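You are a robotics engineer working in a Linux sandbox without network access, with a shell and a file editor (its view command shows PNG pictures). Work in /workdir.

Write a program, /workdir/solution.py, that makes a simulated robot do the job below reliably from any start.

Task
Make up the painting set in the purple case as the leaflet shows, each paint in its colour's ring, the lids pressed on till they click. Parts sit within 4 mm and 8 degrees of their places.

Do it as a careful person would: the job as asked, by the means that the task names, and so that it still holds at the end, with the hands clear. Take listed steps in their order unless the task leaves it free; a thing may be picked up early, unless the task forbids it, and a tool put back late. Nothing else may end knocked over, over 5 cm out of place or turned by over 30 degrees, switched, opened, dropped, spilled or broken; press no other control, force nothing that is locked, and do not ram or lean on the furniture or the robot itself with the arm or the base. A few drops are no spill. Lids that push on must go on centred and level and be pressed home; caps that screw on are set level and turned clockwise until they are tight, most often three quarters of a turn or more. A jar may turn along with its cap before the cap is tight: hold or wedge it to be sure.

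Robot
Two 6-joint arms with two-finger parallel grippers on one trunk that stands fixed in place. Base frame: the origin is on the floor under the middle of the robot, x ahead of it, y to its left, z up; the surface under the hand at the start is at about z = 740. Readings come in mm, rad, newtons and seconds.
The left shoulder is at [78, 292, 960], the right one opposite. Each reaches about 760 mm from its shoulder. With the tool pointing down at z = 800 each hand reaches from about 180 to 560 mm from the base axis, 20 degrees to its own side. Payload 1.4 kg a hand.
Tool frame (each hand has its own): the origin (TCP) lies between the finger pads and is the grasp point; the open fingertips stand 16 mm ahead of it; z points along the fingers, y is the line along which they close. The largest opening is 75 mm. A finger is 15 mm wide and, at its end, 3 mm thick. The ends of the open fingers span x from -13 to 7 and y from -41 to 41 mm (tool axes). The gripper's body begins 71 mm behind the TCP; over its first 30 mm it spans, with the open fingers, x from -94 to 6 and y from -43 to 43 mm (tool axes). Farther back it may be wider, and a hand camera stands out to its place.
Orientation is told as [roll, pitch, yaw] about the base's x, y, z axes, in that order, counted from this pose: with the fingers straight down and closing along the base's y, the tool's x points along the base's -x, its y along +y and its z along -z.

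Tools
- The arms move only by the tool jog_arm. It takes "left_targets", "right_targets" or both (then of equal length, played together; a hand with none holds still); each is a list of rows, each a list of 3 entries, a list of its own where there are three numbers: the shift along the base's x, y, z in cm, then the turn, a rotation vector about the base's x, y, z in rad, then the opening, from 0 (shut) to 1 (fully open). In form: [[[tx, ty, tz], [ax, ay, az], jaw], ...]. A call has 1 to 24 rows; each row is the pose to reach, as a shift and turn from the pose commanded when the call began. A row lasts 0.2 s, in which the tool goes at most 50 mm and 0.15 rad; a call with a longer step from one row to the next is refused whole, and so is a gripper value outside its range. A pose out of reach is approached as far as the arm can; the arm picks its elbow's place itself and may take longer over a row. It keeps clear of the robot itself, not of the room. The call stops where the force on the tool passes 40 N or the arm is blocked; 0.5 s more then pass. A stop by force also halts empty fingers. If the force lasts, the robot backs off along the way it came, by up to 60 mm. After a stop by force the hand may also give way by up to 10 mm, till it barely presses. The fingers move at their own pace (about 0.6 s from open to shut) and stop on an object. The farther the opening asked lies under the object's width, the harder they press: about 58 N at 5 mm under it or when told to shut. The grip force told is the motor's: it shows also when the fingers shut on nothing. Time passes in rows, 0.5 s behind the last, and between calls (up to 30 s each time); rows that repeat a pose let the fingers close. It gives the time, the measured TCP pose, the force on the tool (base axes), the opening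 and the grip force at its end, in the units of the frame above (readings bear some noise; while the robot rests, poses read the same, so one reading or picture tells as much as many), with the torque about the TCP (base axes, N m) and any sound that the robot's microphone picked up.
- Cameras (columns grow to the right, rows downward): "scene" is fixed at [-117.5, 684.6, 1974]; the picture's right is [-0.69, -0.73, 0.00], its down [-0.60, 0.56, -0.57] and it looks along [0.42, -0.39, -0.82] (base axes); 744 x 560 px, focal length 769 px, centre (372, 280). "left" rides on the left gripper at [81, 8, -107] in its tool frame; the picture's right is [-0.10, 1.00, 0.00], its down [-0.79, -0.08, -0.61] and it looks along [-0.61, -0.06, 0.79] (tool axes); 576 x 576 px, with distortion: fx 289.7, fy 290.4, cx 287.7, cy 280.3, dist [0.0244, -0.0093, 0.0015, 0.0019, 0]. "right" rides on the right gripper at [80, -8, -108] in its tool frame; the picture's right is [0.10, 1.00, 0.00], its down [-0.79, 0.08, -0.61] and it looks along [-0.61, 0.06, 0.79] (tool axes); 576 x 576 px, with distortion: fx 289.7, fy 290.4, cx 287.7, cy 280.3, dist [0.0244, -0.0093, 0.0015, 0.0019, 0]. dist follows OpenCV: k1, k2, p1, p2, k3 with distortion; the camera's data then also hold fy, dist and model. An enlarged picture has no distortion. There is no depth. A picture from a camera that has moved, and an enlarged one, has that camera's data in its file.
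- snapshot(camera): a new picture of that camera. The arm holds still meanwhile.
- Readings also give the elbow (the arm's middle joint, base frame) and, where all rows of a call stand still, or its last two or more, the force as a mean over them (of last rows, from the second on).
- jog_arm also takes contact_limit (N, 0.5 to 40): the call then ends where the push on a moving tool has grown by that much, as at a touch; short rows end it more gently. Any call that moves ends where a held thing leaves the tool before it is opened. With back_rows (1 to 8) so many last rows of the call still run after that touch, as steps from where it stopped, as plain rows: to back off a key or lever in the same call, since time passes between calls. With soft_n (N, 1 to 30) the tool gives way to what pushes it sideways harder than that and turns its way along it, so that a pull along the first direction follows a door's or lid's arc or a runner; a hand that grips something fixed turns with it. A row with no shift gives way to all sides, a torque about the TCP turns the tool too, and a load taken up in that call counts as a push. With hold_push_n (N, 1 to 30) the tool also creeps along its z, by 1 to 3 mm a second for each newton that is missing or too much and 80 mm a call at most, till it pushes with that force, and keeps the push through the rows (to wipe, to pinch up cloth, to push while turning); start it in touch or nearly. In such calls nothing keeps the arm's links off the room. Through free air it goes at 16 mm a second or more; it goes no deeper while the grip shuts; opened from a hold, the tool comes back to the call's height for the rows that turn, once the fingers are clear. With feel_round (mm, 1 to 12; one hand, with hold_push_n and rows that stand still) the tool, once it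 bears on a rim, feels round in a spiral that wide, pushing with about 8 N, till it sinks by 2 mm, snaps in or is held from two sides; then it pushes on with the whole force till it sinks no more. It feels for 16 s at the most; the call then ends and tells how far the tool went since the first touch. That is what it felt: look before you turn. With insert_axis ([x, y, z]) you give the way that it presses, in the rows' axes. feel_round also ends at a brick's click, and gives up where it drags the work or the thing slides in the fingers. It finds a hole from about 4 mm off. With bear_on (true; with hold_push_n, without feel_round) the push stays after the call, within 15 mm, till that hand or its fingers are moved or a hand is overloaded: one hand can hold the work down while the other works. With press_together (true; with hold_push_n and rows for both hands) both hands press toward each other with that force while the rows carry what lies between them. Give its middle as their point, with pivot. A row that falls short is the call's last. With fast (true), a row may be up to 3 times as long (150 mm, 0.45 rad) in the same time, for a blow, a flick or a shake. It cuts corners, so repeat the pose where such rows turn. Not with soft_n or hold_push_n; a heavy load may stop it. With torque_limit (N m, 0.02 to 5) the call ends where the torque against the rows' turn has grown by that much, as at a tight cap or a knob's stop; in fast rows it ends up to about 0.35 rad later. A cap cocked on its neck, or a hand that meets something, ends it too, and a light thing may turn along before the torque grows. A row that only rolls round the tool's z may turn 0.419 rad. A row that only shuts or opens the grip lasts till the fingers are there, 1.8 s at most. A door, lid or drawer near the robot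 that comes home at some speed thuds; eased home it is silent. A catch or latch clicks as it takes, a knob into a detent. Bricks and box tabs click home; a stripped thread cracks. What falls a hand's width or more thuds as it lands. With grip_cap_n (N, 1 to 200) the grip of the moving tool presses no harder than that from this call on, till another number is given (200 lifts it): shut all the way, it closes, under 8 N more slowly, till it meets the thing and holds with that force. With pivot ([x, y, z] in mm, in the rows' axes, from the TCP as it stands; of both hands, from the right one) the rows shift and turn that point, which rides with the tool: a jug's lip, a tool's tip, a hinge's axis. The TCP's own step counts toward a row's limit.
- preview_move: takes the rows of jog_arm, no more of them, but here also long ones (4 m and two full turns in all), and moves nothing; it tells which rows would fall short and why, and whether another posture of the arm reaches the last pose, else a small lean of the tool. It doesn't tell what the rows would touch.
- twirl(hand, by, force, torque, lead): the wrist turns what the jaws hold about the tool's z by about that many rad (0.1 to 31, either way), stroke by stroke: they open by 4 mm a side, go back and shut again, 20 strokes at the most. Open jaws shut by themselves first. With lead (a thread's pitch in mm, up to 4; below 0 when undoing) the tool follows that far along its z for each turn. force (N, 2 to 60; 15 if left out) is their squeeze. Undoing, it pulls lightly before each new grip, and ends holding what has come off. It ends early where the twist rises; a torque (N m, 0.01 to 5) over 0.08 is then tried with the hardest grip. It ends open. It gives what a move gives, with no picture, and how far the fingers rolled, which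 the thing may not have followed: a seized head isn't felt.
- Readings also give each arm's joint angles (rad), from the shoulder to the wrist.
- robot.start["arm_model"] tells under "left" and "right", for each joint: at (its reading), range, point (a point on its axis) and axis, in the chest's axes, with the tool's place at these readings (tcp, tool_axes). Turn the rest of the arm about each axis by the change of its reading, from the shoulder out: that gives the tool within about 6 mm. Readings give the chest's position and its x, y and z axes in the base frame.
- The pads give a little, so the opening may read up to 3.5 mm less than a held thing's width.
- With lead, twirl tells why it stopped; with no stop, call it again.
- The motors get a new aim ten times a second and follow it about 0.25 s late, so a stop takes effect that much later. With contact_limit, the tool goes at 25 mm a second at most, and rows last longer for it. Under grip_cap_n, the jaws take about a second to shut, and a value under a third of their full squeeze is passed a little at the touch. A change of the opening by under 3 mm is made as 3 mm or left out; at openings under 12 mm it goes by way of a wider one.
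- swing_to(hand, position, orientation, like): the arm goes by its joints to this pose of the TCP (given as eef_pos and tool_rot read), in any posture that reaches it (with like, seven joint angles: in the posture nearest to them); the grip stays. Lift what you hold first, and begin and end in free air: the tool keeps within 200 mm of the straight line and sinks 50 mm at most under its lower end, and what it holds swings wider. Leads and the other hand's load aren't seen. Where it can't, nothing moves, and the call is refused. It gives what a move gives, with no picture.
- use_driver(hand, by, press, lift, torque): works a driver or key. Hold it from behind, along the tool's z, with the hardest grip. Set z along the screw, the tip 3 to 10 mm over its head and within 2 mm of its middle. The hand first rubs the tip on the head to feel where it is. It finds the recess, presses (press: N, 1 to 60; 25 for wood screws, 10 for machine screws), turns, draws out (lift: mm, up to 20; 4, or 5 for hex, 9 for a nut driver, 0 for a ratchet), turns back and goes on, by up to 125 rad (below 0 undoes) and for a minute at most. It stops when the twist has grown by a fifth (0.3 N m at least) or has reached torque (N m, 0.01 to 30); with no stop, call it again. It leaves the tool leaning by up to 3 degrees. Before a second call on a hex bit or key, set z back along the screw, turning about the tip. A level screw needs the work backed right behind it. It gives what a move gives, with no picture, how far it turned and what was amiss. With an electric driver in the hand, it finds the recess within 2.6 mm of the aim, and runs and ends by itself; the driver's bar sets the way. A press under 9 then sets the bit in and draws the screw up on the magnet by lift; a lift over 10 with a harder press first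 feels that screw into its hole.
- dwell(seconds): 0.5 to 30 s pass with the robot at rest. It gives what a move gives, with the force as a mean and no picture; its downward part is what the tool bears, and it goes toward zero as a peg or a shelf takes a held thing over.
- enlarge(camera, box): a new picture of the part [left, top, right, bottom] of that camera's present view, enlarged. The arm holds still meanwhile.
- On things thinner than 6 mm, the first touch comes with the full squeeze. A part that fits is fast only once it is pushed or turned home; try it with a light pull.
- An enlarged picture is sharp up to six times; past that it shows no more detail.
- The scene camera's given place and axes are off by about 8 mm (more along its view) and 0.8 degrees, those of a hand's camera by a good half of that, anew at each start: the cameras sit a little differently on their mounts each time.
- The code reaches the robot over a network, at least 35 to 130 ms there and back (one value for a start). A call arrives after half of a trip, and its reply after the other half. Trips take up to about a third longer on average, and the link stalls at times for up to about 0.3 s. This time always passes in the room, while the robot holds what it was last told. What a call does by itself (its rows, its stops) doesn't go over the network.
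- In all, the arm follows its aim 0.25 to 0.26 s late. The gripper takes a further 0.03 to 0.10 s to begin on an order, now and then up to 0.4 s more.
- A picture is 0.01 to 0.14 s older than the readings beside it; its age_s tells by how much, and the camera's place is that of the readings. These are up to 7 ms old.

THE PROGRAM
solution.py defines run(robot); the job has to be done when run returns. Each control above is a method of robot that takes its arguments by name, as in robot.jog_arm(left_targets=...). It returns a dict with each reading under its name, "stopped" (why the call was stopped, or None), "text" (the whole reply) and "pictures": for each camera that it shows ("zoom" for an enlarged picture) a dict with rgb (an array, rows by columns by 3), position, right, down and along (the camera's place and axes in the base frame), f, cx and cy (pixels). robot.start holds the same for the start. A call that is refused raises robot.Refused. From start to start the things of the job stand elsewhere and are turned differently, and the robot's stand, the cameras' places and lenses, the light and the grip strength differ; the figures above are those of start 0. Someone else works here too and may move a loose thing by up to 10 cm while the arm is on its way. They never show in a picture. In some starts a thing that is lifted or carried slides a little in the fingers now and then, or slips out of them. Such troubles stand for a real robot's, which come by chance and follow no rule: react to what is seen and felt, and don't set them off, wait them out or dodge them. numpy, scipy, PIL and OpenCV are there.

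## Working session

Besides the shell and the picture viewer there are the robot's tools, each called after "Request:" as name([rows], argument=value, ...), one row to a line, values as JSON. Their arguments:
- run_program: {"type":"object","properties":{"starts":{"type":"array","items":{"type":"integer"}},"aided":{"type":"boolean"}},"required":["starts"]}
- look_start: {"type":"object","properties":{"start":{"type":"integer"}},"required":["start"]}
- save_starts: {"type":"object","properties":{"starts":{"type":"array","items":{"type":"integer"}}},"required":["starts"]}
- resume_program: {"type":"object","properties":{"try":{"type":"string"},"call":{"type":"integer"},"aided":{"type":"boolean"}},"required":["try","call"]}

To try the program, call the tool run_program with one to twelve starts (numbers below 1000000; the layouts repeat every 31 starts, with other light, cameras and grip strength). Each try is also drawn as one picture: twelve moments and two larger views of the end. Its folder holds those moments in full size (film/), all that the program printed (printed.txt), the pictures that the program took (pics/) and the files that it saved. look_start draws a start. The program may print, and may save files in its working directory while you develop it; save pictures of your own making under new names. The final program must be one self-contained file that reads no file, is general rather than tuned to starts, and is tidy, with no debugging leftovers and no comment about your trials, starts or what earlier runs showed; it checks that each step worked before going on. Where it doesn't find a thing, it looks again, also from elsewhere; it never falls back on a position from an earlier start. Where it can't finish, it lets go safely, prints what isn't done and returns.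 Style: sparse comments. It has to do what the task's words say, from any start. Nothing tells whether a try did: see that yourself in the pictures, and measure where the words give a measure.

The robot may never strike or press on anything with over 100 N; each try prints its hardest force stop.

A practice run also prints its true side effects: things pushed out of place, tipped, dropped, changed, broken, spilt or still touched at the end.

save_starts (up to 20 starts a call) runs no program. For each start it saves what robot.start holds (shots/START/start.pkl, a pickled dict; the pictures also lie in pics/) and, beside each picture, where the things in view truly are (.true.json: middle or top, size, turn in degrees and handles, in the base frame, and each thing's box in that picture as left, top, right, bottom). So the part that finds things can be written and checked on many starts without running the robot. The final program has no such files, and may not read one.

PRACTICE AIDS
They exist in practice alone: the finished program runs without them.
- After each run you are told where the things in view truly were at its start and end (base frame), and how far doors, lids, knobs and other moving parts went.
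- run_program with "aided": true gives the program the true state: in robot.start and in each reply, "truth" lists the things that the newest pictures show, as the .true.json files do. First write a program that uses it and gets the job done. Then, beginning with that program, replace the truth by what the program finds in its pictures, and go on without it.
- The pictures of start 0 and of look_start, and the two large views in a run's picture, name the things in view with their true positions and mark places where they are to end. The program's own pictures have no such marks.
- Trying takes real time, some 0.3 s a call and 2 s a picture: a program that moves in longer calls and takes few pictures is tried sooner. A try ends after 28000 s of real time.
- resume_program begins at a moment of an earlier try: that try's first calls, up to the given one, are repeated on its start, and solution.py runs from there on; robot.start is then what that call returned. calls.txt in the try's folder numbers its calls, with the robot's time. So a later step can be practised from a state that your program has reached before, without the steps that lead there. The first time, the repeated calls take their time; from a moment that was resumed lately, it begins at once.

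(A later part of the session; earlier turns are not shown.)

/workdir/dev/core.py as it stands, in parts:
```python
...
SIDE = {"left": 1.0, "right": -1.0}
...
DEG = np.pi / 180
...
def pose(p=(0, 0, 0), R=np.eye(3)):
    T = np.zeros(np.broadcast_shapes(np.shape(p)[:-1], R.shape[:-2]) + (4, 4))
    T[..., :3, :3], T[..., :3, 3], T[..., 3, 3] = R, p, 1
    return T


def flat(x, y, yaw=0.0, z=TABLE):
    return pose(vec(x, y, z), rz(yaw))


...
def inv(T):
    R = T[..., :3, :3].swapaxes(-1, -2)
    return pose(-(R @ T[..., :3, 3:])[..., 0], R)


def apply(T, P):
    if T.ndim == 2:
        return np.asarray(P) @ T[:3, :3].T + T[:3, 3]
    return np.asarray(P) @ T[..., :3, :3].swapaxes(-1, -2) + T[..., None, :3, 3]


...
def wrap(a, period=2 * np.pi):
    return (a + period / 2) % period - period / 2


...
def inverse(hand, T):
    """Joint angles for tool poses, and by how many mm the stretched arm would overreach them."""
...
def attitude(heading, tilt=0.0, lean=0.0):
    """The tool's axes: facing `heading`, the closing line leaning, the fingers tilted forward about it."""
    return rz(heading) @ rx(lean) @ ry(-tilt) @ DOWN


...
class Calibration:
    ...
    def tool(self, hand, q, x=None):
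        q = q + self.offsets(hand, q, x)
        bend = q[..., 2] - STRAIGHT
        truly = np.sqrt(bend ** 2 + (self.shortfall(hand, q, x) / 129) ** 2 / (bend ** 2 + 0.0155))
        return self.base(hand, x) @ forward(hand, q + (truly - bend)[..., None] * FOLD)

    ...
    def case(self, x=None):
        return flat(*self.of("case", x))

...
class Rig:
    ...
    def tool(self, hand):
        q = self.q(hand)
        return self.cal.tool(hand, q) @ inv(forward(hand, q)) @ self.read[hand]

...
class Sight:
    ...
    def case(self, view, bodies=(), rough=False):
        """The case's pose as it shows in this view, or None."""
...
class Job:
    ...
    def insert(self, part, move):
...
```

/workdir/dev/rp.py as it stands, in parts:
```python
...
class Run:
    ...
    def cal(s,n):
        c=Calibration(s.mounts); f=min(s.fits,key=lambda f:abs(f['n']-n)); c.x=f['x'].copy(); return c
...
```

Request:
run_program(starts=[24,57,59,52,39,43,62,67,69,72,75,78], aided=true)

```text
start 24: the program ran to its end; ended at 834 s after 403 calls; force stops 0; side effects: none; picture: runs/037_start24/film.png
truly, at the start (base frame, mm): painting set case middle [418.0, 157.0, 749.0], turned -176.0 degrees; chunky plaster star middle [412.0, 459.0, 752.0], turned 33.0 degrees; chunky plaster butterfly middle [194.0, 282.0, 749.0], turned -162.0 degrees; chunky plaster daisy middle [340.0, 406.0, 752.0], turned -5.0 degrees; chunky plaster frog middle [217.0, 531.0, 749.0], turned -97.0 degrees; chunky plaster heart middle [450.0, 345.0, 752.0], turned -51.0 degrees; chunky plaster paw middle [582.0, 458.0, 749.0], turned 81.0 degrees; red paint pot middle [528.0, -299.0, 755.0], turned -106.0 degrees; yellow paint pot middle [416.0, -115.0, 755.0], turned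 -9.0 degrees; green paint pot middle [277.0, -100.0, 755.0], turned 20.0 degrees; blue paint pot middle [355.0, -35.0, 755.0], turned 161.0 degrees; pink paint pot middle [265.0, -322.0, 755.0], turned -52.0 degrees; chunky paint brush middle [199.0, 394.0, 757.0], turned -163.0 degrees; chunky paint brush middle [241.0, 407.0, 757.0], turned -163.0 degrees; paint pot lid middle [395.0, -196.0, 746.0], turned 42.0 degrees; paint pot lid middle [587.0, -109.0, 746.0], turned -130.0 degrees
truly, at the end (base frame, mm): painting set case middle [417.0, 156.0, 749.0], turned -177.0 degrees; chunky plaster star middle [487.0, 158.0, 757.0], turned -33.0 degrees; chunky plaster butterfly middle [418.0, 154.0, 757.0], turned -177.0 degrees; chunky plaster daisy middle [349.0, 149.0, 757.0], turned -117.0 degrees; chunky plaster frog middle [481.0, 219.0, 757.0], turned -175.0 degrees; chunky plaster heart middle [412.0, 217.0, 757.0], turned -177.0 degrees; chunky plaster paw middle [346.0, 212.0, 757.0], turned -176.0 degrees; red paint pot middle [533.0, 95.0, 763.0], turned -63.0 degrees; yellow paint pot middle [477.0, 92.0, 763.0], turned -74.0 degrees; green paint pot middle [421.0, 88.0, 763.0], turned -118.0 degrees; blue paint pot middle [364.0, 86.0, 763.0], turned 16.0 degrees; pink paint pot middle [309.0, 82.0, 763.0], turned -98.0 degrees; chunky paint brush middle [289.0, 176.0, 753.0], turned 3.0 degrees; chunky paint brush middle [544.0, 191.0, 753.0], turned 3.0 degrees; paint pot lid middle [309.0, 82.0, 775.0], turned -56.0 degrees; paint pot lid middle [477.0, 92.0, 775.0], turned -157.0 degrees
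brush: it is not between the fingers
[190] SETBACK brush it is not between the fingers
brush: it is not between the fingers
[210] SETBACK brush it is not between the fingers
lid: there is no way to take it
[377] SETBACK lid there is no way to take it
lid: there is no way to take it
[382] SETBACK lid there is no way to take it
lid: there is no way to take it
[386] SETBACK lid there is no way to take it
lid: there is no way to take it
[390] SETBACK lid there is no way to take it
lid: there is no way to take it
[394] SETBACK lid there is no way to take it
lid: there is no way to take it
[398] SETBACK lid there is no way to take it
Not done: lid
[403] clock 834.00

start 57: the program ran to its end; ended at 850 s after 373 calls; force stops 0; side effects: none; picture: runs/037_start57/film.png
truly, at the start (base frame, mm): painting set case middle [369.0, -75.0, 749.0], turned -90.0 degrees; chunky plaster star middle [214.0, 33.0, 749.0], turned -19.0 degrees; chunky plaster butterfly middle [452.0, 213.0, 752.0], turned 29.0 degrees; chunky plaster daisy middle [190.0, 135.0, 749.0], turned -163.0 degrees; chunky plaster frog middle [438.0, 396.0, 749.0], turned 110.0 degrees; chunky plaster heart middle [553.0, 121.0, 749.0], turned 101.0 degrees; chunky plaster paw middle [269.0, 140.0, 749.0], turned 94.0 degrees; red paint pot middle [332.0, -403.0, 755.0], turned 107.0 degrees; yellow paint pot middle [481.0, -336.0, 755.0], turned 88.0 degrees; green paint pot middle [244.0, -377.0, 755.0], turned 150.0 degrees; blue paint pot middle [493.0, -430.0, 755.0], turned 162.0 degrees; pink paint pot middle [340.0, -312.0, 755.0], turned -59.0 degrees; chunky paint brush middle [218.0, 287.0, 757.0], turned 173.0 degrees; chunky paint brush middle [261.0, 281.0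, 757.0], turned 173.0 degrees; paint pot lid middle [442.0, -550.0, 746.0], turned -115.0 degrees; paint pot lid middle [535.0, -248.0, 746.0], turned 34.0 degrees
truly, at the end (base frame, mm): painting set case middle [369.0, -75.0, 749.0], turned -90.0 degrees; chunky plaster star middle [371.0, -5.0, 757.0], turned -18.0 degrees; chunky plaster butterfly middle [369.0, -74.0, 757.0], turned -90.0 degrees; chunky plaster daisy middle [190.0, 135.0, 749.0], turned -163.0 degrees; chunky plaster frog middle [308.0, -7.0, 757.0], turned -90.0 degrees; chunky plaster heart middle [306.0, -77.0, 757.0], turned -90.0 degrees; chunky plaster paw middle [308.0, -142.0, 757.0], turned -91.0 degrees; red paint pot middle [436.0, 37.0, 763.0], turned 45.0 degrees; yellow paint pot middle [436.0, -19.0, 763.0], turned 17.0 degrees; green paint pot middle [437.0, -75.0, 763.0], turned 140.0 degrees; blue paint pot middle [436.0, -131.0, 763.0], turned 82.0 degrees; pink paint pot middle [437.0, -186.0, 763.0], turned -148.0 degrees; chunky paint brush middle [340.0, -204.0, 753.0], turned 90.0 degrees; chunky paint brush middle [339.0, 52.0, 753.0], turned 90.0 degrees; paint pot lid middle [436.0, 37.0, 775.0], turned 136.0 degrees; paint pot lid middle [436.0, -131.0, 775.0], turned -96.0 degrees
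paw: the fingers missed it
[81] SETBACK paw the fingers missed it
daisy: there is no way to take it
[107] SETBACK daisy there is no way to take it
daisy: there is no way to take it
[152] SETBACK daisy there is no way to take it
daisy: there is no way to take it
[159] SETBACK daisy there is no way to take it
daisy: there is no way to take it
[166] SETBACK daisy there is no way to take it
daisy: there is no way to take it
[174] SETBACK daisy there is no way to take it
daisy: there is no way to take it
[181] SETBACK daisy there is no way to take it
Not done: daisy
[373] clock 849.70

start 59: the program ran to its end; ended at 1237 s after 629 calls; force stops 0; side effects: none; picture: runs/037_start59/film.png
truly, at the start (base frame, mm): painting set case middle [358.0, 130.0, 749.0], turned -91.0 degrees; chunky plaster star middle [483.0, 601.0, 749.0], turned -14.0 degrees; chunky plaster butterfly middle [202.0, 220.0, 749.0], turned -48.0 degrees; chunky plaster daisy middle [551.0, 412.0, 749.0], turned -2.0 degrees; chunky plaster frog middle [414.0, 525.0, 752.0], turned 153.0 degrees; chunky plaster heart middle [474.0, 388.0, 751.0], turned 27.0 degrees; chunky plaster paw middle [584.0, 524.0, 749.0], turned -3.0 degrees; red paint pot middle [199.0, 89.0, 755.0], turned -140.0 degrees; yellow paint pot middle [536.0, -13.0, 755.0], turned -131.0 degrees; green paint pot middle [204.0, -307.0, 755.0], turned -125.0 degrees; blue paint pot middle [332.0, -340.0, 755.0], turned 103.0 degrees; pink paint pot middle [498.0, -94.0, 755.0], turned -17.0 degrees; chunky paint brush middle [231.0, 404.0, 757.0], turned 177.0 degrees; chunky paint brush middle [275.0, 401.0, 757.0], turned 177.0 degrees; paint pot lid middle [556.0, 156.0, 746.0], turned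 -121.0 degrees; paint pot lid middle [324.0, -179.0, 746.0], turned 21.0 degrees
truly, at the end (base frame, mm): painting set case middle [357.0, 128.0, 749.0], turned -90.0 degrees; chunky plaster star middle [363.0, 196.0, 757.0], turned -91.0 degrees; chunky plaster butterfly middle [358.0, 130.0, 757.0], turned -90.0 degrees; chunky plaster daisy middle [360.0, 60.0, 757.0], turned -31.0 degrees; chunky plaster frog middle [298.0, 197.0, 757.0], turned -91.0 degrees; chunky plaster heart middle [296.0, 126.0, 757.0], turned -91.0 degrees; chunky plaster paw middle [296.0, 61.0, 757.0], turned -90.0 degrees; red paint pot middle [426.0, 240.0, 763.0], turned 149.0 degrees; yellow paint pot middle [425.0, 183.0, 763.0], turned 141.0 degrees; green paint pot middle [199.0, -307.0, 755.0], turned -128.0 degrees; blue paint pot middle [425.0, 71.0, 763.0], turned -109.0 degrees; pink paint pot middle [423.0, 14.0, 763.0], turned -66.0 degrees; chunky paint brush middle [331.0, 256.0, 753.0], turned 90.0 degrees; chunky paint brush middle [327.0, -1.0, 753.0], turned 90.0 degrees; paint pot lid middle [556.0, 156.0, 746.0], turned -121.0 degrees; paint pot lid middle [423.0, 14.0, 775.0], turned -89.0 degrees
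frog: it is not where it was
[58] SETBACK frog it is not where it was
daisy: stopped in row 9 (left hand): the held thing left the tool; the commanded pose is now the measured one
[108] SETBACK daisy stopped in row 9 (left hand): 
green: it does not go home
[305] SETBACK green it does not go home
green: it does not go home
[381] SETBACK green it does not go home
green: the fingers sit too low on it
[480] SETBACK green the fingers sit too low on it
green: there is no way to take it
[500] SETBACK green there is no way to take it
green: there is no way to take it
[510] SETBACK green there is no way to take it
green: there is no way to take it
[520] SETBACK green there is no way to take it
lid: stopped in row 11 (right hand): the arm was blocked; the commanded pose is now the measured one
[540] SETBACK lid stopped in row 11 (right hand)
review: not seen in place: paw
[597] SETBACK review not seen in place: paw
paw: it is not where it was
[602] SETBACK paw it is not where it was
Not done: green, lid
[629] clock 1237.20

start 52: the program ran to its end; ended at 829 s after 367 calls; force stops 0; side effects: none; picture: runs/037_start52/film.png
truly, at the start (base frame, mm): painting set case middle [434.0, -19.0, 749.0], turned -177.0 degrees; chunky plaster star middle [571.0, 231.0, 749.0], turned 16.0 degrees; chunky plaster butterfly middle [190.0, -71.0, 749.0], turned 55.0 degrees; chunky plaster daisy middle [444.0, 310.0, 752.0], turned 95.0 degrees; chunky plaster frog middle [409.0, 431.0, 749.0], turned -10.0 degrees; chunky plaster heart middle [217.0, 99.0, 749.0], turned 165.0 degrees; chunky plaster paw middle [423.0, 170.0, 752.0], turned -33.0 degrees; red paint pot middle [391.0, -207.0, 755.0], turned -129.0 degrees; yellow paint pot middle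 [590.0, -313.0, 755.0], turned 106.0 degrees; green paint pot middle [272.0, -244.0, 755.0], turned -168.0 degrees; blue paint pot middle [404.0, -320.0, 755.0], turned 19.0 degrees; pink paint pot middle [558.0, -406.0, 755.0], turned -152.0 degrees; chunky paint brush middle [212.0, 283.0, 757.0], turned -165.0 degrees; chunky paint brush middle [255.0, 295.0, 757.0], turned -165.0 degrees; paint pot lid middle [399.0, -380.0, 746.0], turned 66.0 degrees; paint pot lid middle [204.0, -163.0, 746.0], turned -36.0 degrees
truly, at the end (base frame, mm): painting set case middle [434.0, -18.0, 749.0], turned -177.0 degrees; chunky plaster star middle [500.0, -15.0, 757.0], turned 39.0 degrees; chunky plaster butterfly middle [434.0, -19.0, 757.0], turned -177.0 degrees; chunky plaster daisy middle [365.0, -26.0, 757.0], turned -57.0 degrees; chunky plaster frog middle [497.0, 45.0, 757.0], turned -176.0 degrees; chunky plaster heart middle [430.0, 44.0, 757.0], turned -177.0 degrees; chunky plaster paw middle [363.0, 38.0, 757.0], turned -176.0 degrees; red paint pot middle [549.0, -79.0, 763.0], turned -143.0 degrees; yellow paint pot middle [493.0, -82.0, 763.0], turned 43.0 degrees; green paint pot middle [437.0, -85.0, 763.0], turned 119.0 degrees; blue paint pot middle [382.0, -88.0, 763.0], turned -46.0 degrees; pink paint pot middle [325.0, -92.0, 763.0], turned -106.0 degrees; chunky paint brush middle [561.0, 17.0, 753.0], turned 3.0 degrees; chunky paint brush middle [304.0, 4.0, 753.0], turned -177.0 degrees; paint pot lid middle [437.0, -85.0, 775.0], turned -61.0 degrees; paint pot lid middle [549.0, -79.0, 775.0], turned -73.0 degrees
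The set is made up.
[366] clock 829.30

start 39: the program ran to its end; ended at 754 s after 373 calls; force stops 0; side effects: none; picture: runs/037_start39/film.png
truly, at the start (base frame, mm): painting set case middle [512.0, -4.0, 749.0], turned -6.0 degrees; chunky plaster star middle [475.0, 379.0, 752.0], turned -160.0 degrees; chunky plaster butterfly middle [539.0, 164.0, 749.0], turned -147.0 degrees; chunky plaster daisy middle [629.0, 286.0, 749.0], turned -179.0 degrees; chunky plaster frog middle [627.0, 208.0, 749.0], turned -61.0 degrees; chunky plaster heart middle [669.0, 393.0, 749.0], turned 70.0 degrees; chunky plaster paw middle [310.0, 226.0, 749.0], turned 134.0 degrees; red paint pot middle [306.0, 6.0, 755.0], turned -45.0 degrees; yellow paint pot middle [415.0, -420.0, 755.0], turned 79.0 degrees; green paint pot middle [553.0, -214.0, 755.0], turned 30.0 degrees; blue paint pot middle [594.0, -304.0, 755.0], turned 126.0 degrees; pink paint pot middle [614.0, -224.0, 755.0], turned 138.0 degrees; chunky paint brush middle [308.0, 371.0, 757.0], turned 169.0 degrees; chunky paint brush middle [351.0, 363.0, 757.0], turned 169.0 degrees; paint pot lid middle [757.0, -354.0, 746.0], turned -155.0 degrees; paint pot lid middle [476.0, -420.0, 746.0], turned 65.0 degrees
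truly, at the end (base frame, mm): painting set case middle [508.0, -6.0, 749.0], turned -6.0 degrees; chunky plaster star middle [440.0, 3.0, 757.0], turned 138.0 degrees; chunky plaster butterfly middle [507.0, -5.0, 757.0], turned -6.0 degrees; chunky plaster daisy middle [577.0, -11.0, 757.0], turned 174.0 degrees; chunky plaster frog middle [434.0, -59.0, 757.0], turned -7.0 degrees; chunky plaster heart middle [504.0, -68.0, 757.0], turned -5.0 degrees; chunky plaster paw middle [569.0, -72.0, 757.0], turned -6.0 degrees; red paint pot middle [403.0, 73.0, 763.0], turned -50.0 degrees; yellow paint pot middle [459.0, 68.0, 763.0], turned 92.0 degrees; green paint pot middle [515.0, 62.0, 763.0], turned 67.0 degrees; blue paint pot middle [570.0, 55.0, 763.0], turned 158.0 degrees; pink paint pot middle [627.0, 50.0, 763.0], turned 173.0 degrees; chunky paint brush middle [377.0, -21.0, 753.0], turned -7.0 degrees; chunky paint brush middle [632.0, -48.0, 753.0], turned -6.0 degrees; paint pot lid middle [403.0, 73.0, 775.0], turned -162.0 degrees; paint pot lid middle [459.0, 68.0, 775.0], turned 29.0 degrees
paw: it is not where it was
[87] SETBACK paw it is not where it was
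butterfly: stopped in row 16 (left hand): the held thing left the tool; the commanded pose is now the measured one
[120] SETBACK butterfly stopped in row 16 (left hand):
The set is made up.
[373] clock 753.90

start 43: the program ran to its end; ended at 668 s after 320 calls; force stops 0; side effects: none; picture: runs/037_start43/film.png
truly, at the start (base frame, mm): painting set case middle [369.0, -25.0, 749.0], turned -90.0 degrees; chunky plaster star middle [366.0, 365.0, 752.0], turned -179.0 degrees; chunky plaster butterfly middle [528.0, 16.0, 749.0], turned 147.0 degrees; chunky plaster daisy middle [447.0, 414.0, 751.0], turned 154.0 degrees; chunky plaster frog middle [578.0, 350.0, 749.0], turned 82.0 degrees; chunky plaster heart middle [340.0, 191.0, 752.0], turned -35.0 degrees; chunky plaster paw middle [381.0, 490.0, 749.0], turned 97.0 degrees; red paint pot middle [571.0, -163.0, 755.0], turned 35.0 degrees; yellow paint pot middle [563.0, -438.0, 755.0], turned 174.0 degrees; green paint pot middle [363.0, -234.0, 755.0], turned -88.0 degrees; blue paint pot middle [638.0, -305.0, 755.0], turned 142.0 degrees; pink paint pot middle [432.0, -366.0, 755.0], turned -85.0 degrees; chunky paint brush middle [202.0, 290.0, 757.0], turned 174.0 degrees; chunky paint brush middle [246.0, 286.0, 757.0], turned 174.0 degrees; paint pot lid middle [266.0, -297.0, 746.0], turned 90.0 degrees; paint pot lid middle [554.0, -98.0, 746.0], turned 164.0 degrees
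truly, at the end (base frame, mm): painting set case middle [368.0, -25.0, 749.0], turned -90.0 degrees; chunky plaster star middle [369.0, 42.0, 757.0], turned 125.0 degrees; chunky plaster butterfly middle [370.0, -23.0, 757.0], turned -90.0 degrees; chunky plaster daisy middle [372.0, -93.0, 757.0], turned -31.0 degrees; chunky plaster frog middle [307.0, 42.0, 757.0], turned -88.0 degrees; chunky plaster heart middle [305.0, -26.0, 757.0], turned -90.0 degrees; chunky plaster paw middle [308.0, -94.0, 757.0], turned -88.0 degrees; red paint pot middle [436.0, 86.0, 763.0], turned 35.0 degrees; yellow paint pot middle [435.0, 31.0, 763.0], turned -125.0 degrees; green paint pot middle [435.0, -25.0, 763.0], turned -147.0 degrees; blue paint pot middle [435.0, -82.0, 763.0], turned 81.0 degrees; pink paint pot middle [435.0, -137.0, 763.0], turned -165.0 degrees; chunky paint brush middle [339.0, 102.0, 753.0], turned 90.0 degrees; chunky paint brush middle [340.0, -154.0, 753.0], turned -90.0 degrees; paint pot lid middle [435.0, -82.0, 775.0], turned -28.0 degrees; paint pot lid middle [436.0, 86.0, 775.0], turned 113.0 degrees
The set is made up.
[320] clock 668.00

start 62: the program ran to its end; ended at 666 s after 345 calls; force stops 0; side effects: none; picture: runs/037_start62/film.png
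truly, at the start (base frame, mm): painting set case middle [519.0, 75.0, 749.0], turned -90.0 degrees; chunky plaster star middle [751.0, 430.0, 749.0], turned -16.0 degrees; chunky plaster butterfly middle [330.0, -10.0, 749.0], turned 98.0 degrees; chunky plaster daisy middle [692.0, 288.0, 749.0], turned 69.0 degrees; chunky plaster frog middle [670.0, 529.0, 749.0], turned -77.0 degrees; chunky plaster heart middle [681.0, 101.0, 749.0], turned -42.0 degrees; chunky plaster paw middle [469.0, 498.0, 752.0], turned 176.0 degrees; red paint pot middle [381.0, -142.0, 755.0], turned 10.0 degrees; yellow paint pot middle [419.0, -233.0, 755.0], turned 163.0 degrees; green paint pot middle [623.0, -226.0, 755.0], turned -80.0 degrees; blue paint pot middle [711.0, 17.0, 755.0], turned 70.0 degrees; pink paint pot middle [689.0, -153.0, 755.0], turned -175.0 degrees; chunky paint brush middle [356.0, 398.0, 757.0], turned -174.0 degrees; chunky paint brush middle [400.0, 403.0, 757.0], turned -174.0 degrees; paint pot lid middle [373.0, 76.0, 746.0], turned -158.0 degrees; paint pot lid middle [365.0, -302.0, 746.0], turned -96.0 degrees
truly, at the end (base frame, mm): painting set case middle [517.0, 74.0, 749.0], turned -90.0 degrees; chunky plaster star middle [523.0, 141.0, 757.0], turned -90.0 degrees; chunky plaster butterfly middle [520.0, 75.0, 757.0], turned -90.0 degrees; chunky plaster daisy middle [521.0, 6.0, 757.0], turned -30.0 degrees; chunky plaster frog middle [459.0, 142.0, 757.0], turned -90.0 degrees; chunky plaster heart middle [456.0, 72.0, 757.0], turned -91.0 degrees; chunky plaster paw middle [456.0, 6.0, 757.0], turned -90.0 degrees; red paint pot middle [586.0, 186.0, 763.0], turned 18.0 degrees; yellow paint pot middle [586.0, 130.0, 763.0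], turned 152.0 degrees; green paint pot middle [586.0, 75.0, 763.0], turned -38.0 degrees; blue paint pot middle [586.0, 19.0, 763.0], turned 60.0 degrees; pink paint pot middle [585.0, -38.0, 763.0], turned 161.0 degrees; chunky paint brush middle [489.0, -55.0, 753.0], turned -90.0 degrees; chunky paint brush middle [490.0, 202.0, 753.0], turned -90.0 degrees; paint pot lid middle [586.0, 130.0, 775.0], turned -148.0 degrees; paint pot lid middle [586.0, 19.0, 775.0], turned -127.0 degrees
The set is made up.
[345] clock 665.60

start 67: the program ran to its end; ended at 917 s after 454 calls; force stops 0; side effects: none; picture: runs/037_start67/film.png
truly, at the start (base frame, mm): painting set case middle [519.0, 25.0, 749.0], turned -90.0 degrees; chunky plaster star middle [697.0, 148.0, 749.0], turned 8.0 degrees; chunky plaster butterfly middle [720.0, -3.0, 749.0], turned -83.0 degrees; chunky plaster daisy middle [724.0, 348.0, 749.0], turned 131.0 degrees; chunky plaster frog middle [458.0, 440.0, 752.0], turned -9.0 degrees; chunky plaster heart middle [574.0, 537.0, 749.0], turned -57.0 degrees; chunky plaster paw middle [386.0, 490.0, 749.0], turned 159.0 degrees; red paint pot middle [796.0, -340.0, 755.0], turned 179.0 degrees; yellow paint pot middle [385.0, -300.0, 755.0], turned 122.0 degrees; green paint pot middle [688.0, -151.0, 755.0], turned 40.0 degrees; blue paint pot middle [374.0, -74.0, 755.0], turned 49.0 degrees; pink paint pot middle [507.0, -361.0, 755.0], turned -142.0 degrees; chunky paint brush middle [363.0, 284.0, 757.0], turned -180.0 degrees; chunky paint brush middle [407.0, 284.0, 757.0], turned -180.0 degrees; paint pot lid middle [709.0, -257.0, 746.0], turned -147.0 degrees; paint pot lid middle [360.0, -10.0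, 746.0], turned 99.0 degrees
truly, at the end (base frame, mm): painting set case middle [516.0, 24.0, 749.0], turned -90.0 degrees; chunky plaster star middle [521.0, 93.0, 757.0], turned -19.0 degrees; chunky plaster butterfly middle [517.0, 24.0, 757.0], turned -91.0 degrees; chunky plaster daisy middle [519.0, -45.0, 757.0], turned 30.0 degrees; chunky plaster frog middle [456.0, 93.0, 757.0], turned -90.0 degrees; chunky plaster heart middle [454.0, 23.0, 757.0], turned -90.0 degrees; chunky plaster paw middle [454.0, -44.0, 757.0], turned -90.0 degrees; red paint pot middle [585.0, 135.0, 763.0], turned 129.0 degrees; yellow paint pot middle [584.0, 79.0, 763.0], turned 100.0 degrees; green paint pot middle [584.0, 24.0, 763.0], turned 42.0 degrees; blue paint pot middle [583.0, -32.0, 763.0], turned 80.0 degrees; pink paint pot middle [584.0, -88.0, 763.0], turned -151.0 degrees; chunky paint brush middle [488.0, 152.0, 753.0], turned 89.0 degrees; chunky paint brush middle [488.0, -104.0, 753.0], turned -90.0 degrees; paint pot lid middle [584.0, 24.0, 775.0], turned -147.0 degrees; paint pot lid middle [584.0, 79.0, 775.0], turned 89.0 degrees
butterfly: the hand does not come to rest over it
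[60] SETBACK butterfly the hand does not come to rest
butterfly: the fingers missed it
[101] SETBACK butterfly the fingers missed it
butterfly: it is not where it was
[114] SETBACK butterfly it is not where it was
butterfly: the fingers missed it
[212] SETBACK butterfly the fingers missed it
The set is made up.
[454] clock 917.10

start 69: the program ran to its end; ended at 1058 s after 450 calls; force stops 0; side effects: none; picture: runs/037_start69/film.png
truly, at the start (base frame, mm): painting set case middle [576.0, -14.0, 749.0], turned -85.0 degrees; chunky plaster star middle [401.0, 178.0, 749.0], turned -177.0 degrees; chunky plaster butterfly middle [346.0, 98.0, 749.0], turned 30.0 degrees; chunky plaster daisy middle [610.0, 291.0, 749.0], turned 86.0 degrees; chunky plaster frog middle [619.0, 217.0, 749.0], turned -75.0 degrees; chunky plaster heart middle [668.0, 372.0, 749.0], turned 123.0 degrees; chunky plaster paw middle [346.0, 457.0, 749.0], turned 58.0 degrees; red paint pot middle [780.0, -381.0, 755.0], turned -146.0 degrees; yellow paint pot middle [311.0, 21.0, 755.0], turned 46.0 degrees; green paint pot middle [420.0, -272.0, 755.0], turned -104.0 degrees; blue paint pot middle [567.0, -239.0, 755.0], turned -25.0 degrees; pink paint pot middle [410.0, -176.0, 755.0], turned -106.0 degrees; chunky paint brush middle [306.0, 334.0, 757.0], turned -176.0 degrees; chunky paint brush middle [350.0, 337.0, 757.0], turned -176.0 degrees; paint pot lid middle [329.0, -102.0, 746.0], turned -67.0 degrees; paint pot lid middle [596.0, -320.0, 746.0], turned -154.0 degrees
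truly, at the end (base frame, mm): painting set case middle [566.0, -12.0, 749.0], turned -86.0 degrees; chunky plaster star middle [566.0, 54.0, 757.0], turned -159.0 degrees; chunky plaster butterfly middle [568.0, -11.0, 757.0], turned -86.0 degrees; chunky plaster daisy middle [574.0, -80.0, 757.0], turned 94.0 degrees; chunky plaster frog middle [502.0, 52.0, 757.0], turned -85.0 degrees; chunky plaster heart middle [504.0, -18.0, 757.0], turned -86.0 degrees; chunky plaster paw middle [511.0, -84.0, 757.0], turned -86.0 degrees; red paint pot middle [626.0, 104.0, 763.0], turned -12.0 degrees; yellow paint pot middle [630.0, 48.0, 763.0], turned 132.0 degrees; green paint pot middle [634.0, -7.0, 763.0], turned -75.0 degrees; blue paint pot middle [637.0, -63.0, 763.0], turned 0.0 degrees; pink paint pot middle [642.0, -118.0, 763.0], turned -97.0 degrees; chunky paint brush middle [547.0, -142.0, 753.0], turned -86.0 degrees; chunky paint brush middle [529.0, 114.0, 753.0], turned -87.0 degrees; paint pot lid middle [626.0, 104.0, 775.0], turned 17.0 degrees; paint pot lid middle [637.0, -63.0, 775.0], turned -180.0 degrees
paw: it is not where it was
[44] SETBACK paw it is not where it was
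butterfly: stopped in row 24 (right hand): the held thing left the tool; the commanded pose is now the measured one
[131] SETBACK butterfly stopped in row 24 (right hand)
The set is made up.
[450] clock 1058.40

start 72: the program ran to its end; ended at 752 s after 390 calls; force stops 0; side effects: none; picture: runs/037_start72/film.png
truly, at the start (base frame, mm): painting set case middle [557.0, 108.0, 749.0], turned -174.0 degrees; chunky plaster star middle [680.0, 600.0, 749.0], turned -80.0 degrees; chunky plaster butterfly middle [487.0, 287.0, 749.0], turned 155.0 degrees; chunky plaster daisy middle [501.0, 628.0, 749.0], turned 35.0 degrees; chunky plaster frog middle [341.0, 112.0, 749.0], turned -99.0 degrees; chunky plaster heart middle [328.0, 306.0, 749.0], turned -163.0 degrees; chunky plaster paw middle [366.0, 570.0, 749.0], turned -18.0 degrees; red paint pot middle [394.0, -254.0, 755.0], turned -148.0 degrees; yellow paint pot middle [590.0, -290.0, 755.0], turned -51.0 degrees; green paint pot middle [476.0, -190.0, 755.0], turned -155.0 degrees; blue paint pot middle [490.0, -128.0, 755.0], turned 24.0 degrees; pink paint pot middle [565.0, -212.0, 755.0], turned -13.0 degrees; chunky paint brush middle [374.0, 436.0, 757.0], turned 170.0 degrees; chunky paint brush middle [417.0, 428.0, 757.0], turned 170.0 degrees; paint pot lid middle [336.0, -52.0, 746.0], turned 89.0 degrees; paint pot lid middle [474.0, -296.0, 746.0], turned 64.0 degrees
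truly, at the end (base frame, mm): painting set case middle [557.0, 108.0, 749.0], turned -174.0 degrees; chunky plaster star middle [626.0, 110.0, 757.0], turned -174.0 degrees; chunky plaster butterfly middle [560.0, 107.0, 757.0], turned -174.0 degrees; chunky plaster daisy middle [490.0, 97.0, 757.0], turned -54.0 degrees; chunky plaster frog middle [619.0, 175.0, 757.0], turned -173.0 degrees; chunky plaster heart middle [550.0, 169.0, 757.0], turned -174.0 degrees; chunky plaster paw middle [483.0, 160.0, 757.0], turned -174.0 degrees; red paint pot middle [675.0, 52.0, 763.0], turned 178.0 degrees; yellow paint pot middle [620.0, 47.0, 763.0], turned -33.0 degrees; green paint pot middle [564.0, 41.0, 763.0], turned -148.0 degrees; blue paint pot middle [508.0, 35.0, 763.0], turned 62.0 degrees; pink paint pot middle [453.0, 28.0, 763.0], turned 173.0 degrees; chunky paint brush middle [427.0, 122.0, 753.0], turned 6.0 degrees; chunky paint brush middle [682.0, 150.0, 753.0], turned 6.0 degrees; paint pot lid middle [675.0, 52.0, 775.0], turned -6.0 degrees; paint pot lid middle [453.0, 28.0, 775.0], turned -40.0 degrees
star: stopped in row 21 (left hand): the held thing left the tool; the commanded pose is now the measured one
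[91] SETBACK star stopped in row 21 (left hand):
star: it does not show in its place
[112] SETBACK star it does not show in its place
heart: it is not where it was
[149] SETBACK heart it is not where it was
lid: stopped in row 11 (right hand): the arm was blocked; the commanded pose is now the measured one
[368] SETBACK lid stopped in row 11 (right hand)
lid: stopped in row 11 (right hand): the arm was blocked; the commanded pose is now the measured one
[384] SETBACK lid stopped in row 11 (right hand)
The set is made up.
[390] clock 751.90

start 75: the program ran to its end; ended at 810 s after 384 calls; force stops 0; side effects: none; picture: runs/037_start75/film.png
truly, at the start (base frame, mm): painting set case middle [488.0, 72.0, 749.0], turned -89.0 degrees; chunky plaster star middle [348.0, 559.0, 749.0], turned 103.0 degrees; chunky plaster butterfly middle [322.0, 164.0, 749.0], turned 140.0 degrees; chunky plaster daisy middle [628.0, 476.0, 749.0], turned -47.0 degrees; chunky plaster frog middle [426.0, 382.0, 752.0], turned 85.0 degrees; chunky plaster heart middle [654.0, 194.0, 749.0], turned -67.0 degrees; chunky plaster paw middle [422.0, 461.0, 752.0], turned -32.0 degrees; red paint pot middle [767.0, -170.0, 755.0], turned 116.0 degrees; yellow paint pot middle [325.0, -108.0, 755.0], turned -64.0 degrees; green paint pot middle [372.0, -160.0, 755.0], turned -5.0 degrees; blue paint pot middle [576.0, -203.0, 755.0], turned 166.0 degrees; pink paint pot middle [668.0, -169.0, 755.0], turned -156.0 degrees; chunky paint brush middle [311.0, 330.0, 757.0], turned -162.0 degrees; chunky paint brush middle [352.0, 344.0, 757.0], turned -162.0 degrees; paint pot lid middle [462.0, -174.0, 746.0], turned 21.0 degrees; paint pot lid middle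 [653.0, -66.0, 746.0], turned -120.0 degrees
truly, at the end (base frame, mm): painting set case middle [486.0, 72.0, 749.0], turned -89.0 degrees; chunky plaster star middle [486.0, 141.0, 757.0], turned 54.0 degrees; chunky plaster butterfly middle [488.0, 72.0, 757.0], turned -90.0 degrees; chunky plaster daisy middle [490.0, 3.0, 757.0], turned -150.0 degrees; chunky plaster frog middle [427.0, 140.0, 757.0], turned -89.0 degrees; chunky plaster heart middle [424.0, 69.0, 757.0], turned -89.0 degrees; chunky plaster paw middle [428.0, 3.0, 757.0], turned -89.0 degrees; red paint pot middle [553.0, 184.0, 763.0], turned -2.0 degrees; yellow paint pot middle [554.0, 128.0, 763.0], turned -143.0 degrees; green paint pot middle [555.0, 73.0, 763.0], turned 36.0 degrees; blue paint pot middle [555.0, 17.0, 763.0], turned -164.0 degrees; pink paint pot middle [556.0, -40.0, 763.0], turned 173.0 degrees; chunky paint brush middle [459.0, -58.0, 753.0], turned -89.0 degrees; chunky paint brush middle [456.0, 199.0, 753.0], turned -90.0 degrees; paint pot lid middle [553.0, 184.0, 775.0], turned -19.0 degrees; paint pot lid middle [555.0, 73.0, 775.0], turned -129.0 degrees
lid: stopped in row 11 (right hand): the arm was blocked; the commanded pose is now the measured one
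[301] SETBACK lid stopped in row 11 (right hand)
The set is made up.
[384] clock 809.90

start 78: the program ran to its end; ended at 687 s after 347 calls; force stops 0; side effects: none; picture: runs/037_start78/film.png
truly, at the start (base frame, mm): painting set case middle [506.0, -19.0, 749.0], turned -88.0 degrees; chunky plaster star middle [493.0, 223.0, 752.0], turned -159.0 degrees; chunky plaster butterfly middle [672.0, -58.0, 749.0], turned 108.0 degrees; chunky plaster daisy middle [538.0, 390.0, 752.0], turned 102.0 degrees; chunky plaster frog middle [353.0, 91.0, 749.0], turned -60.0 degrees; chunky plaster heart middle [481.0, 299.0, 752.0], turned 18.0 degrees; chunky plaster paw middle [761.0, 247.0, 749.0], turned -40.0 degrees; red paint pot middle [573.0, -350.0, 755.0], turned 111.0 degrees; yellow paint pot middle [353.0, -380.0, 755.0], turned 88.0 degrees; green paint pot middle [683.0, -246.0, 755.0], turned 170.0 degrees; blue paint pot middle [619.0, -449.0, 755.0], turned -101.0 degrees; pink paint pot middle [469.0, -275.0, 755.0], turned 104.0 degrees; chunky paint brush middle [345.0, 285.0, 757.0], turned -171.0 degrees; chunky paint brush middle [388.0, 292.0, 757.0], turned -171.0 degrees; paint pot lid middle [684.0, -180.0, 746.0], turned -6.0 degrees; paint pot lid middle [486.0, -415.0, 746.0], turned -79.0 degrees
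truly, at the end (base frame, mm): painting set case middle [502.0, -19.0, 749.0], turned -88.0 degrees; chunky plaster star middle [501.0, 48.0, 757.0], turned 128.0 degrees; chunky plaster butterfly middle [504.0, -17.0, 757.0], turned -88.0 degrees; chunky plaster daisy middle [508.0, -88.0, 757.0], turned -28.0 degrees; chunky plaster frog middle [439.0, 47.0, 757.0], turned -89.0 degrees; chunky plaster heart middle [440.0, -22.0, 757.0], turned -88.0 degrees; chunky plaster paw middle [444.0, -90.0, 757.0], turned -89.0 degrees; red paint pot middle [566.0, 95.0, 763.0], turned 153.0 degrees; yellow paint pot middle [568.0, 39.0, 763.0], turned 50.0 degrees; green paint pot middle [569.0, -17.0, 763.0], turned 152.0 degrees; blue paint pot middle [572.0, -73.0, 763.0], turned -119.0 degrees; pink paint pot middle [573.0, -129.0, 763.0], turned 86.0 degrees; chunky paint brush middle [477.0, -148.0, 753.0], turned -88.0 degrees; chunky paint brush middle [470.0, 107.0, 753.0], turned -88.0 degrees; paint pot lid middle [568.0, 39.0, 775.0], turned -24.0 degrees; paint pot lid middle [573.0, -129.0, 775.0], turned -151.0 degrees
The set is made up.
[347] clock 686.90
```

```bash
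cd /workdir && grep -E "daisy|paw" runs/037_start57/notes.txt | grep -v -E "lost|seated" | cut -c1-150 | head -40; echo; grep -E "green" runs/037_start59/notes.txt | grep -v -E "lost" | cut -c1-150 | head -70; echo; sed -n '/^\[37[0-9]\]/,$p' runs/037_start24/notes.txt | cut -c1-150 | head -12
```

```text
[70] PLAN paw [261.3 141.2] left 0.00 paw 0.02
[73] lying paw [ 1.1 -0.7 -2.1] 737.89 0.95 0.95 1.00
[74] lying paw [ 0.1 -0.   0.2] 738.09 0.94 0.95 1.00
[74] PLAN paw [262.5 140.5] left 0.00 paw 0.02
[76] confirm paw [-1.4 -4.4 -0.4] [-0.  -0.  -0.9] 0.03 0.08 1.00
[78] confirm paw [-0.5 -0.7  0.5] [ 0.1 -0.  -0.7] 0.01 0.08 1.00
[80] confirm paw [ 0.9 -1.8  0.2] [-0.  -0.2  1. ] 0.03 0.07 1.00
[81] SETBACK paw the fingers missed it
[85] closer paw [269.9 162.4 733.2] 0.84 ('paw', np.float64(0.9256929463744716))
[85] PLAN paw [268.7 163.2] left 10.00 paw 0.19
[88] lying paw [-1.4  0.3  3. ] 738.41 0.86 0.87 1.00
[89] lying paw [ 0. -0.  0.] 738.45 0.87 0.87 1.00
[89] PLAN paw [267.3 163.5] left 10.00 paw 0.19
[91] confirm paw [ 0.3 -0.2  0.1] [-0.6  0.4 -0.3] 0.81 0.59 1.00
[98] EDGE paw u [-0.9 -0.5] end [ 0.7  1.1 -7.5] [ 0.5 -0.1  0. ]
[100] PLAN daisy [181.  136.1] right 52.00 None 17.12
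[106] lying daisy [-3.6 -3.7  0.5] 740.49 0.83 0.83 1.00
[107] lying daisy [-0.1  0.1  0. ] 740.54 0.80 0.81 1.00
[107] SETBACK daisy there is no way to take it
[111] closer daisy [177.8 136.4 738.4] 0.88 ('daisy', np.float64(0.9353247027650671))
[144] PLAN daisy [180.4 132.6] right 52.00 None 19.21
[151] lying daisy [-2.4  0.1 -1.2] 739.80 0.81 0.81 1.00
[152] lying daisy [-0.2  0.  -0.1] 739.73 0.82 0.81 1.00
[152] SETBACK daisy there is no way to take it
[156] closer daisy [179.2 136.8 738.3] 0.90 ('daisy', np.float64(0.9262643185066672))
[156] PLAN daisy [181.2 133.6] right 52.00 None 18.22
[158] lying daisy [-3.4 -1.  -0.6] 739.95 0.79 0.79 1.00
[159] lying daisy [-0.1 -0.  -0.2] 739.76 0.80 0.80 1.00
[159] SETBACK daisy there is no way to take it
[163] closer daisy [180.2 135.2 739.5] 0.88 ('daisy', np.float64(0.9394568776448378))
[163] PLAN daisy [181.5 133.2] right 52.00 None 18.25
[165] lying daisy [-3.5 -0.6 -1. ] 739.91 0.81 0.81 1.00
[166] lying daisy [-0.2  0.1 -0.2] 739.74 0.82 0.81 1.00
[166] SETBACK daisy there is no way to take it
[170] closer daisy [179.7 135.6 739. ] 0.85 ('daisy', np.float64(0.9277408286441957))
[171] PLAN daisy [181.4 133.2] right 52.00 None 18.25
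[173] lying daisy [-3.5 -0.8 -0.8] 739.82 0.80 0.80 1.00
[174] lying daisy [ 0.   0.1 -0. ] 739.81 0.79 0.80 1.00
[174] SETBACK daisy there is no way to take it
[178] closer daisy [179.  136.8 738. ] 0.91 ('daisy', np.float64(0.9330503513495753))

[241] PLAN green [ 192.4 -310.4] right 26.00 green 4.55
[246] lying green [-4.5  3.2 -2. ] 737.98 0.76 0.75 1.00
[247] lying green [-0.   0.   0.2] 738.16 0.76 0.76 1.00
[247] PLAN green [ 187.9 -307.2] right 36.00 green 11.73
[249] lying green [ 0.9 -0.1 -0.5] 737.62 0.99 0.99 1.00
[250] lying green [-0.5  0.   0.2] 737.85 0.99 0.99 1.00
[250] PLAN green [ 188.3 -307.2] right 36.00 green 3.73
[252] confirm green [1.1 0.3 0.4] [ 0.5 -0.4 -0. ] 0.84 0.66 1.00
[254] confirm green [-0.  -0.1 -0.3] [ 0.3 -0.6  0. ] 0.98 0.66 1.00
[267] EDGE green u [ 0.9 -0.4] end [ 7.8  2.3 14.5] [ 0.1 -4.2 -0.2]
[277] EDGE green u [ 0.9 -0.4] end [ 8.2 -1.  14.5] [ 0.2 -3.9 -0.3]
[287] EDGE green u [ 0.9 -0.4] end [ 5.2 -1.8 15.9] [-0.  -4.7 -0.3]
[291] EDGE green u [ 0.9 -0.4] end [ 4.5 -0.6 14.9] [-0.1 -3.9 -0.3]
[301] EDGE green u [ 0.9 -0.4] end [11.3 -2.6 16.4] [-0.  -5.  -0.6]
[305] EDGE green u [ 0.9 -0.4] end [ 2.4 -0.2 15.7] [-0.3 -4.  -0.1]
[305] SETBACK green it does not go home
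[325] PLAN green [ 191.  -307.1] right 36.00 green 7.71
[328] lying green [-1.4 -0.3 -2.5] 737.50 0.99 0.99 1.00
[329] lying green [-0.2 -0.1  0.4] 737.86 0.99 0.99 1.00
[329] PLAN green [ 189.4 -307.5] right 36.00 green 6.71
[331] confirm green [0.8 0.5 0.2] [ 1.  -0.6  0. ] 0.95 0.67 1.00
[333] confirm green [-0.3 -0.2 -0.2] [ 0.  -0.1  0. ] 0.99 0.69 1.00
[346] EDGE green u [ 0.9 -0.4] end [ 6.6  2.3 16.1] [ 0.  -3.1 -0.2]
[353] EDGE green u [ 0.9 -0.4] end [ 6.9 -1.1 16.2] [ 0.  -3.4 -0.4]
[357] EDGE green u [ 0.9 -0.4] end [ 5.7 -1.6 15.7] [-0.4 -3.3 -0.2]
[367] EDGE green u [ 0.9 -0.4] end [ 4.1 -0.6 14.4] [ 0.  -3.3 -0.4]
[377] EDGE green u [ 0.9 -0.4] end [11.3 -2.3 14.7] [ 0.3 -3.7 -0.5]
[381] EDGE green u [ 0.9 -0.4] end [ 2.3 -1.5 15.5] [-0.6 -3.6 -0.4]
[381] SETBACK green it does not go home
[395] closer green [ 188.9 -309.2  739.8] 0.78 ('green', np.float64(0.9042106836020594))
[409] PLAN green [ 188.6 -309.3] right 36.00 green 7.41
[412] lying green [ 0.1  0.8 -1.4] 737.77 0.99 0.99 1.00
[413] lying green [0.2 0.4 0.3] 738.07 0.99 0.99 1.00
[413] PLAN green [ 188.9 -308.1] right 36.00 green 7.41
[415] confirm green [ 0.1 -0.8  0.2] [ 0.2 -0.  -0. ] 0.94 0.64 1.00
[417] confirm green [ 0.1  0.4 -0.1] [ 0.3  0.  -0. ] 0.97 0.66 1.00
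[430] EDGE green u [ 1.  -0.2] end [ 9.1  5.6 15.3] [ 1.4 -4.3 -0.7]
[440] EDGE green u [ 1.  -0.2] end [ 9.8  1.8 14.4] [ 1.1 -4.3 -0.8]
[450] EDGE green u [ 1.  -0.2] end [ 7.4  1.4 14.8] [ 1.1 -4.  -0.7]
[460] EDGE green u [ 1.  -0.2] end [ 6.3  1.1 14.9] [ 0.8 -4.4 -1. ]
[470] EDGE green u [ 1.  -0.2] end [11.   1.3 14.4] [ 1.3 -4.  -0.9]
[480] EDGE green u [ 1.  -0.2] end [ 6.9  2.5 21.9] [ 1.3 -5.5 -1. ]
[480] SETBACK green the fingers sit too low on it
[500] SETBACK green there is no way to take it
[510] SETBACK green there is no way to take it
[520] SETBACK green there is no way to take it

[370] in hand [-0.2 -0.5  0.2] [0.1 0.1 0. ] 0.94 0.87 2
[370] sides [1.5 0.1]
[372] in hand [-0.  0.  0.] [ 0.1  0.  -0. ] 0.99 0.91 0
[373] case right 167 0.93 0.51
[373] poise [-0.8  1.5  0.6] [0.1 0.2 0.3] miss [ 0.3 -0.1  0.3]
[373] confirm green [0. 0. 0.] [0. 0. 0.] 0.00 0.00 0.00
[374] EDGE lid u [-0.4  0.9] end [ 0.2 -0.8 -9.4] [-0.2 -0.  -0.1]
[374] PRESS 22
[377] case right 196 0.95 0.57
[377] seated lid [-0.1 -0.5 -0.5] [-0.1 -0.1  0. ] 0.96 1.00 0.75
[377] SETBACK lid there is no way to take it
[382] closer lid [186.7  47.7 737.9] 0.97 ('lid', np.float64(0.9886061907521172))
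```

```bash
cd /workdir && cat > dev/ga.py <<'E'
"""ga.py PREFIX..: the frame's offset against the truth, beside the tools' offsets from their readings"""
import sys,re; sys.path.insert(0,'/workdir/dev')
from rp import *
rows=[]
for p in sys.argv[1:]:
  for d in sorted(glob.glob('/workdir/runs/'+p+'*')):
    R=Run(d.split('/')[-1]); f=R.fits[0]; c=R.cal(f['n'])
    t=[x for n in sorted(R.L) if n<f['n'] for x in R.L[n]['r'].get('truth') or [] if 'case' in x['name']][0]
    g=np.r_[c.x[40:42]-t['centre'][:2],wrap(c.x[42]-t['yaw']*DEG)/DEG]
    G=c.case()@inv(flat(*t['centre'][:2],t['yaw']*DEG)); near=apply(G,[180,0,740])-[180,0,740]
    e=[]
    for h in SIDE:
        for T in (pose((284,300*SIDE[h],990),attitude(0,0)),pose((420,200*SIDE[h],780),attitude(0,0))):
            q=inverse(h,T)[0]; e.append((inv(G)@c.tool(h,q))[:3,3]-T[:3,3])
    rows.append(np.r_[g,near[:2],np.ravel(e)])
    print(d[-11:],'gauge',g,'near',near[:2],'true-read L',e[0],e[1],'R',e[2],e[3])
rows=np.array(rows); print(rows.mean(0)); print(rows.std(0))
E
python3 dev/ga.py 030 037 | cut -c1-200
```

```text
030_start11 gauge [0.2 0.4 0.5] near [ 1.3 -2.2] true-read L [1.  2.6 0.9] [-0.   0.1  1.4] R [-4.1  2.2  0.9] [-3.7 -2.5  1.2]
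030_start24 gauge [ 0.1  2.6 -0.5] near [-1.2  4.7] true-read L [-1.3 -0.7  0.3] [-0.   3.9  0.9] R [ 5.5 -1.6  0.1] [4.2 1.5 0.1]
030_start29 gauge [-0.1  2.8  0.7] near [1.4 0.2] true-read L [0.9 0.7 0.4] [2.  4.4 1.3] R [-0.8  0.7  1.1] [ 0.1  1.6 -0.4]
030_start30 gauge [-2.7  5.6 -0.6] near [-3.3  7.5] true-read L [-2.9  0.5  1.4] [-1.2  2.1  1.1] R [ 1.7 -2.4  0.6] [ 2.3 -0.1  0.4]
030_start32 gauge [-0.7  6.8  0.3] near [-0.5  5.3] true-read L [-2.2 -1.4  0.5] [0.2 2.6 0.8] R [ 0.  -0.8 -1.3] [ 1.7 -1.9  0. ]
030_start33 gauge [0.  8.8 0.4] near [-0.1  6.5] true-read L [1.7 1.7 0.2] [1.5 1.2 0.3] R [ 0.5  2.8 -0.5] [ 1.1 -1.2  0.2]
030_start39 gauge [-1.8  1.7  0. ] near [-1.8  1.5] true-read L [-2.2  1.6  0.2] [0.5 1.  0.1] R [ 0.4 -0.4  0.3] [1.8 1.4 0.4]
030_start41 gauge [ 8.3  1.8 -0.6] near [7.2 5.7] true-read L [-0.6 -0.6 -0.2] [ 0.9 -4.6 -0.4] R [ 4.7 -2.3 -0.6] [ 4.6 -2.5  0.5]
030_start43 gauge [-3.3  0.  -0.1] near [-3.3  0.3] true-read L [ 0.3 -1.  -0. ] [1.6 0.1 0.3] R [ 0.8 -0.9 -0.5] [ 2.5 -4.9  1.4]
030_start52 gauge [2.  1.2 0.1] near [2.  0.7] true-read L [-3.   1.3  0.5] [-0.6  1.3  0.1] R [-2.2 -2.1  1. ] [-0.2  0.1  1.1]
030_start57 gauge [-7.7  1.3  0.2] near [-8.   0.6] true-read L [-0.4  2.8  0.4] [1.9 2.6 1.1] R [1.8 0.2 0.7] [ 1.8 -0.1  2. ]
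030_start59 gauge [-8.  -3.4 -0.2] near [-8.4 -2.8] true-read L [0.5 1.  0.3] [-0.2  2.2  0.1] R [-6.4 -1.2  2. ] [-5.1 -5.4  2.4]
037_start24 gauge [ 0.1  2.5 -0.5] near [-1.4  4.7] true-read L [-1.2 -0.6  0.5] [-0.2  4.1  0.8] R [ 5.6 -1.6  0.1] [4.2 1.6 0.1]
037_start39 gauge [-1.9  1.7  0. ] near [-1.9  1.5] true-read L [-2.   1.6  0.1] [0.8 0.9 0.3] R [ 0.4 -0.4  0.1] [1.8 1.6 0.3]
037_start43 gauge [-3.3 -0.1 -0.1] near [-3.3  0.2] true-read L [ 0.5 -1.  -0.1] [1.8 0.  0.4] R [ 0.6 -0.9 -0.5] [ 2.5 -5.   1.5]
037_start52 gauge [2.1 1.3 0.1] near [2.1 0.7] true-read L [-3.   1.2  0.5] [-0.6  1.2  0.1] R [-2.  -2.2  1. ] [0.  0.2 1. ]
037_start57 gauge [-7.8  1.3  0.2] near [-8.1  0.6] true-read L [-0.5  2.6  0.3] [2.  2.5 1.2] R [1.6 0.2 0.8] [ 1.7 -0.2  1.9]
037_start59 gauge [-8.5 -4.  -0.2] near [-8.8 -3.4] true-read L [0.5 0.9 0.3] [-0.2  2.3  0.3] R [-6.9  2.7 -0.8] [-4.  -2.2  1.3]
037_start62 gauge [-1.6  2.2 -0.2] near [-1.9  3.4] true-read L [-1.   1.5  0.7] [-0.8 -1.2 -0.1] R [-0.4 -0.3  1. ] [ 0.7 -3.4  0.6]
037_start67 gauge [-1.7  6.8  0. ] near [-1.7  6.5] true-read L [0.  1.  0.3] [0.5 3.3 0.7] R [1.2 1.1 0.3] [ 0.8 -0.3  0.5]
037_start69 gauge [-7.9 -1.7 -0. ] near [-7.9 -1.6] true-read L [0.3 0.6 0.7] [0.5 4.8 0.1] R [ 1.4 -1.6  0.1] [ 0.8 -4.4  0.2]
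037_start72 gauge [ 6.  -2.7 -0.6] near [5.  1.1] true-read L [-2.  -2.2 -0.9] [ 0.7 -5.3 -1. ] R [ 6.2 -3.   0.5] [ 5.6 -2.7  1.1]
037_start75 gauge [2.5 3.3 0.2] near [2.8 2.3] true-read L [-1.2  1.1  0.8] [-0.2  0.7  0.5] R [ 0.2 -0.9 -0.1] [ 0.4 -0.2  0.1]
037_start78 gauge [-3.   3.7 -0.1] near [-2.9  4.4] true-read L [-1.5 -0.4  0.5] [-0.7  1.2  0.4] R [ 1.9 -1.1  0.6] [ 1.2 -2.   0.4]
[-1.6  1.8 -0.  -1.8  2.  -0.8  0.6  0.4  0.4  1.3  0.4  0.5 -0.6  0.3  1.1 -1.3  0.7]
[4.2 3.1 0.3 4.2 3.  1.3 1.3 0.4 0.9 2.4 0.6 3.2 1.5 0.7 2.5 2.2 0.7]
```

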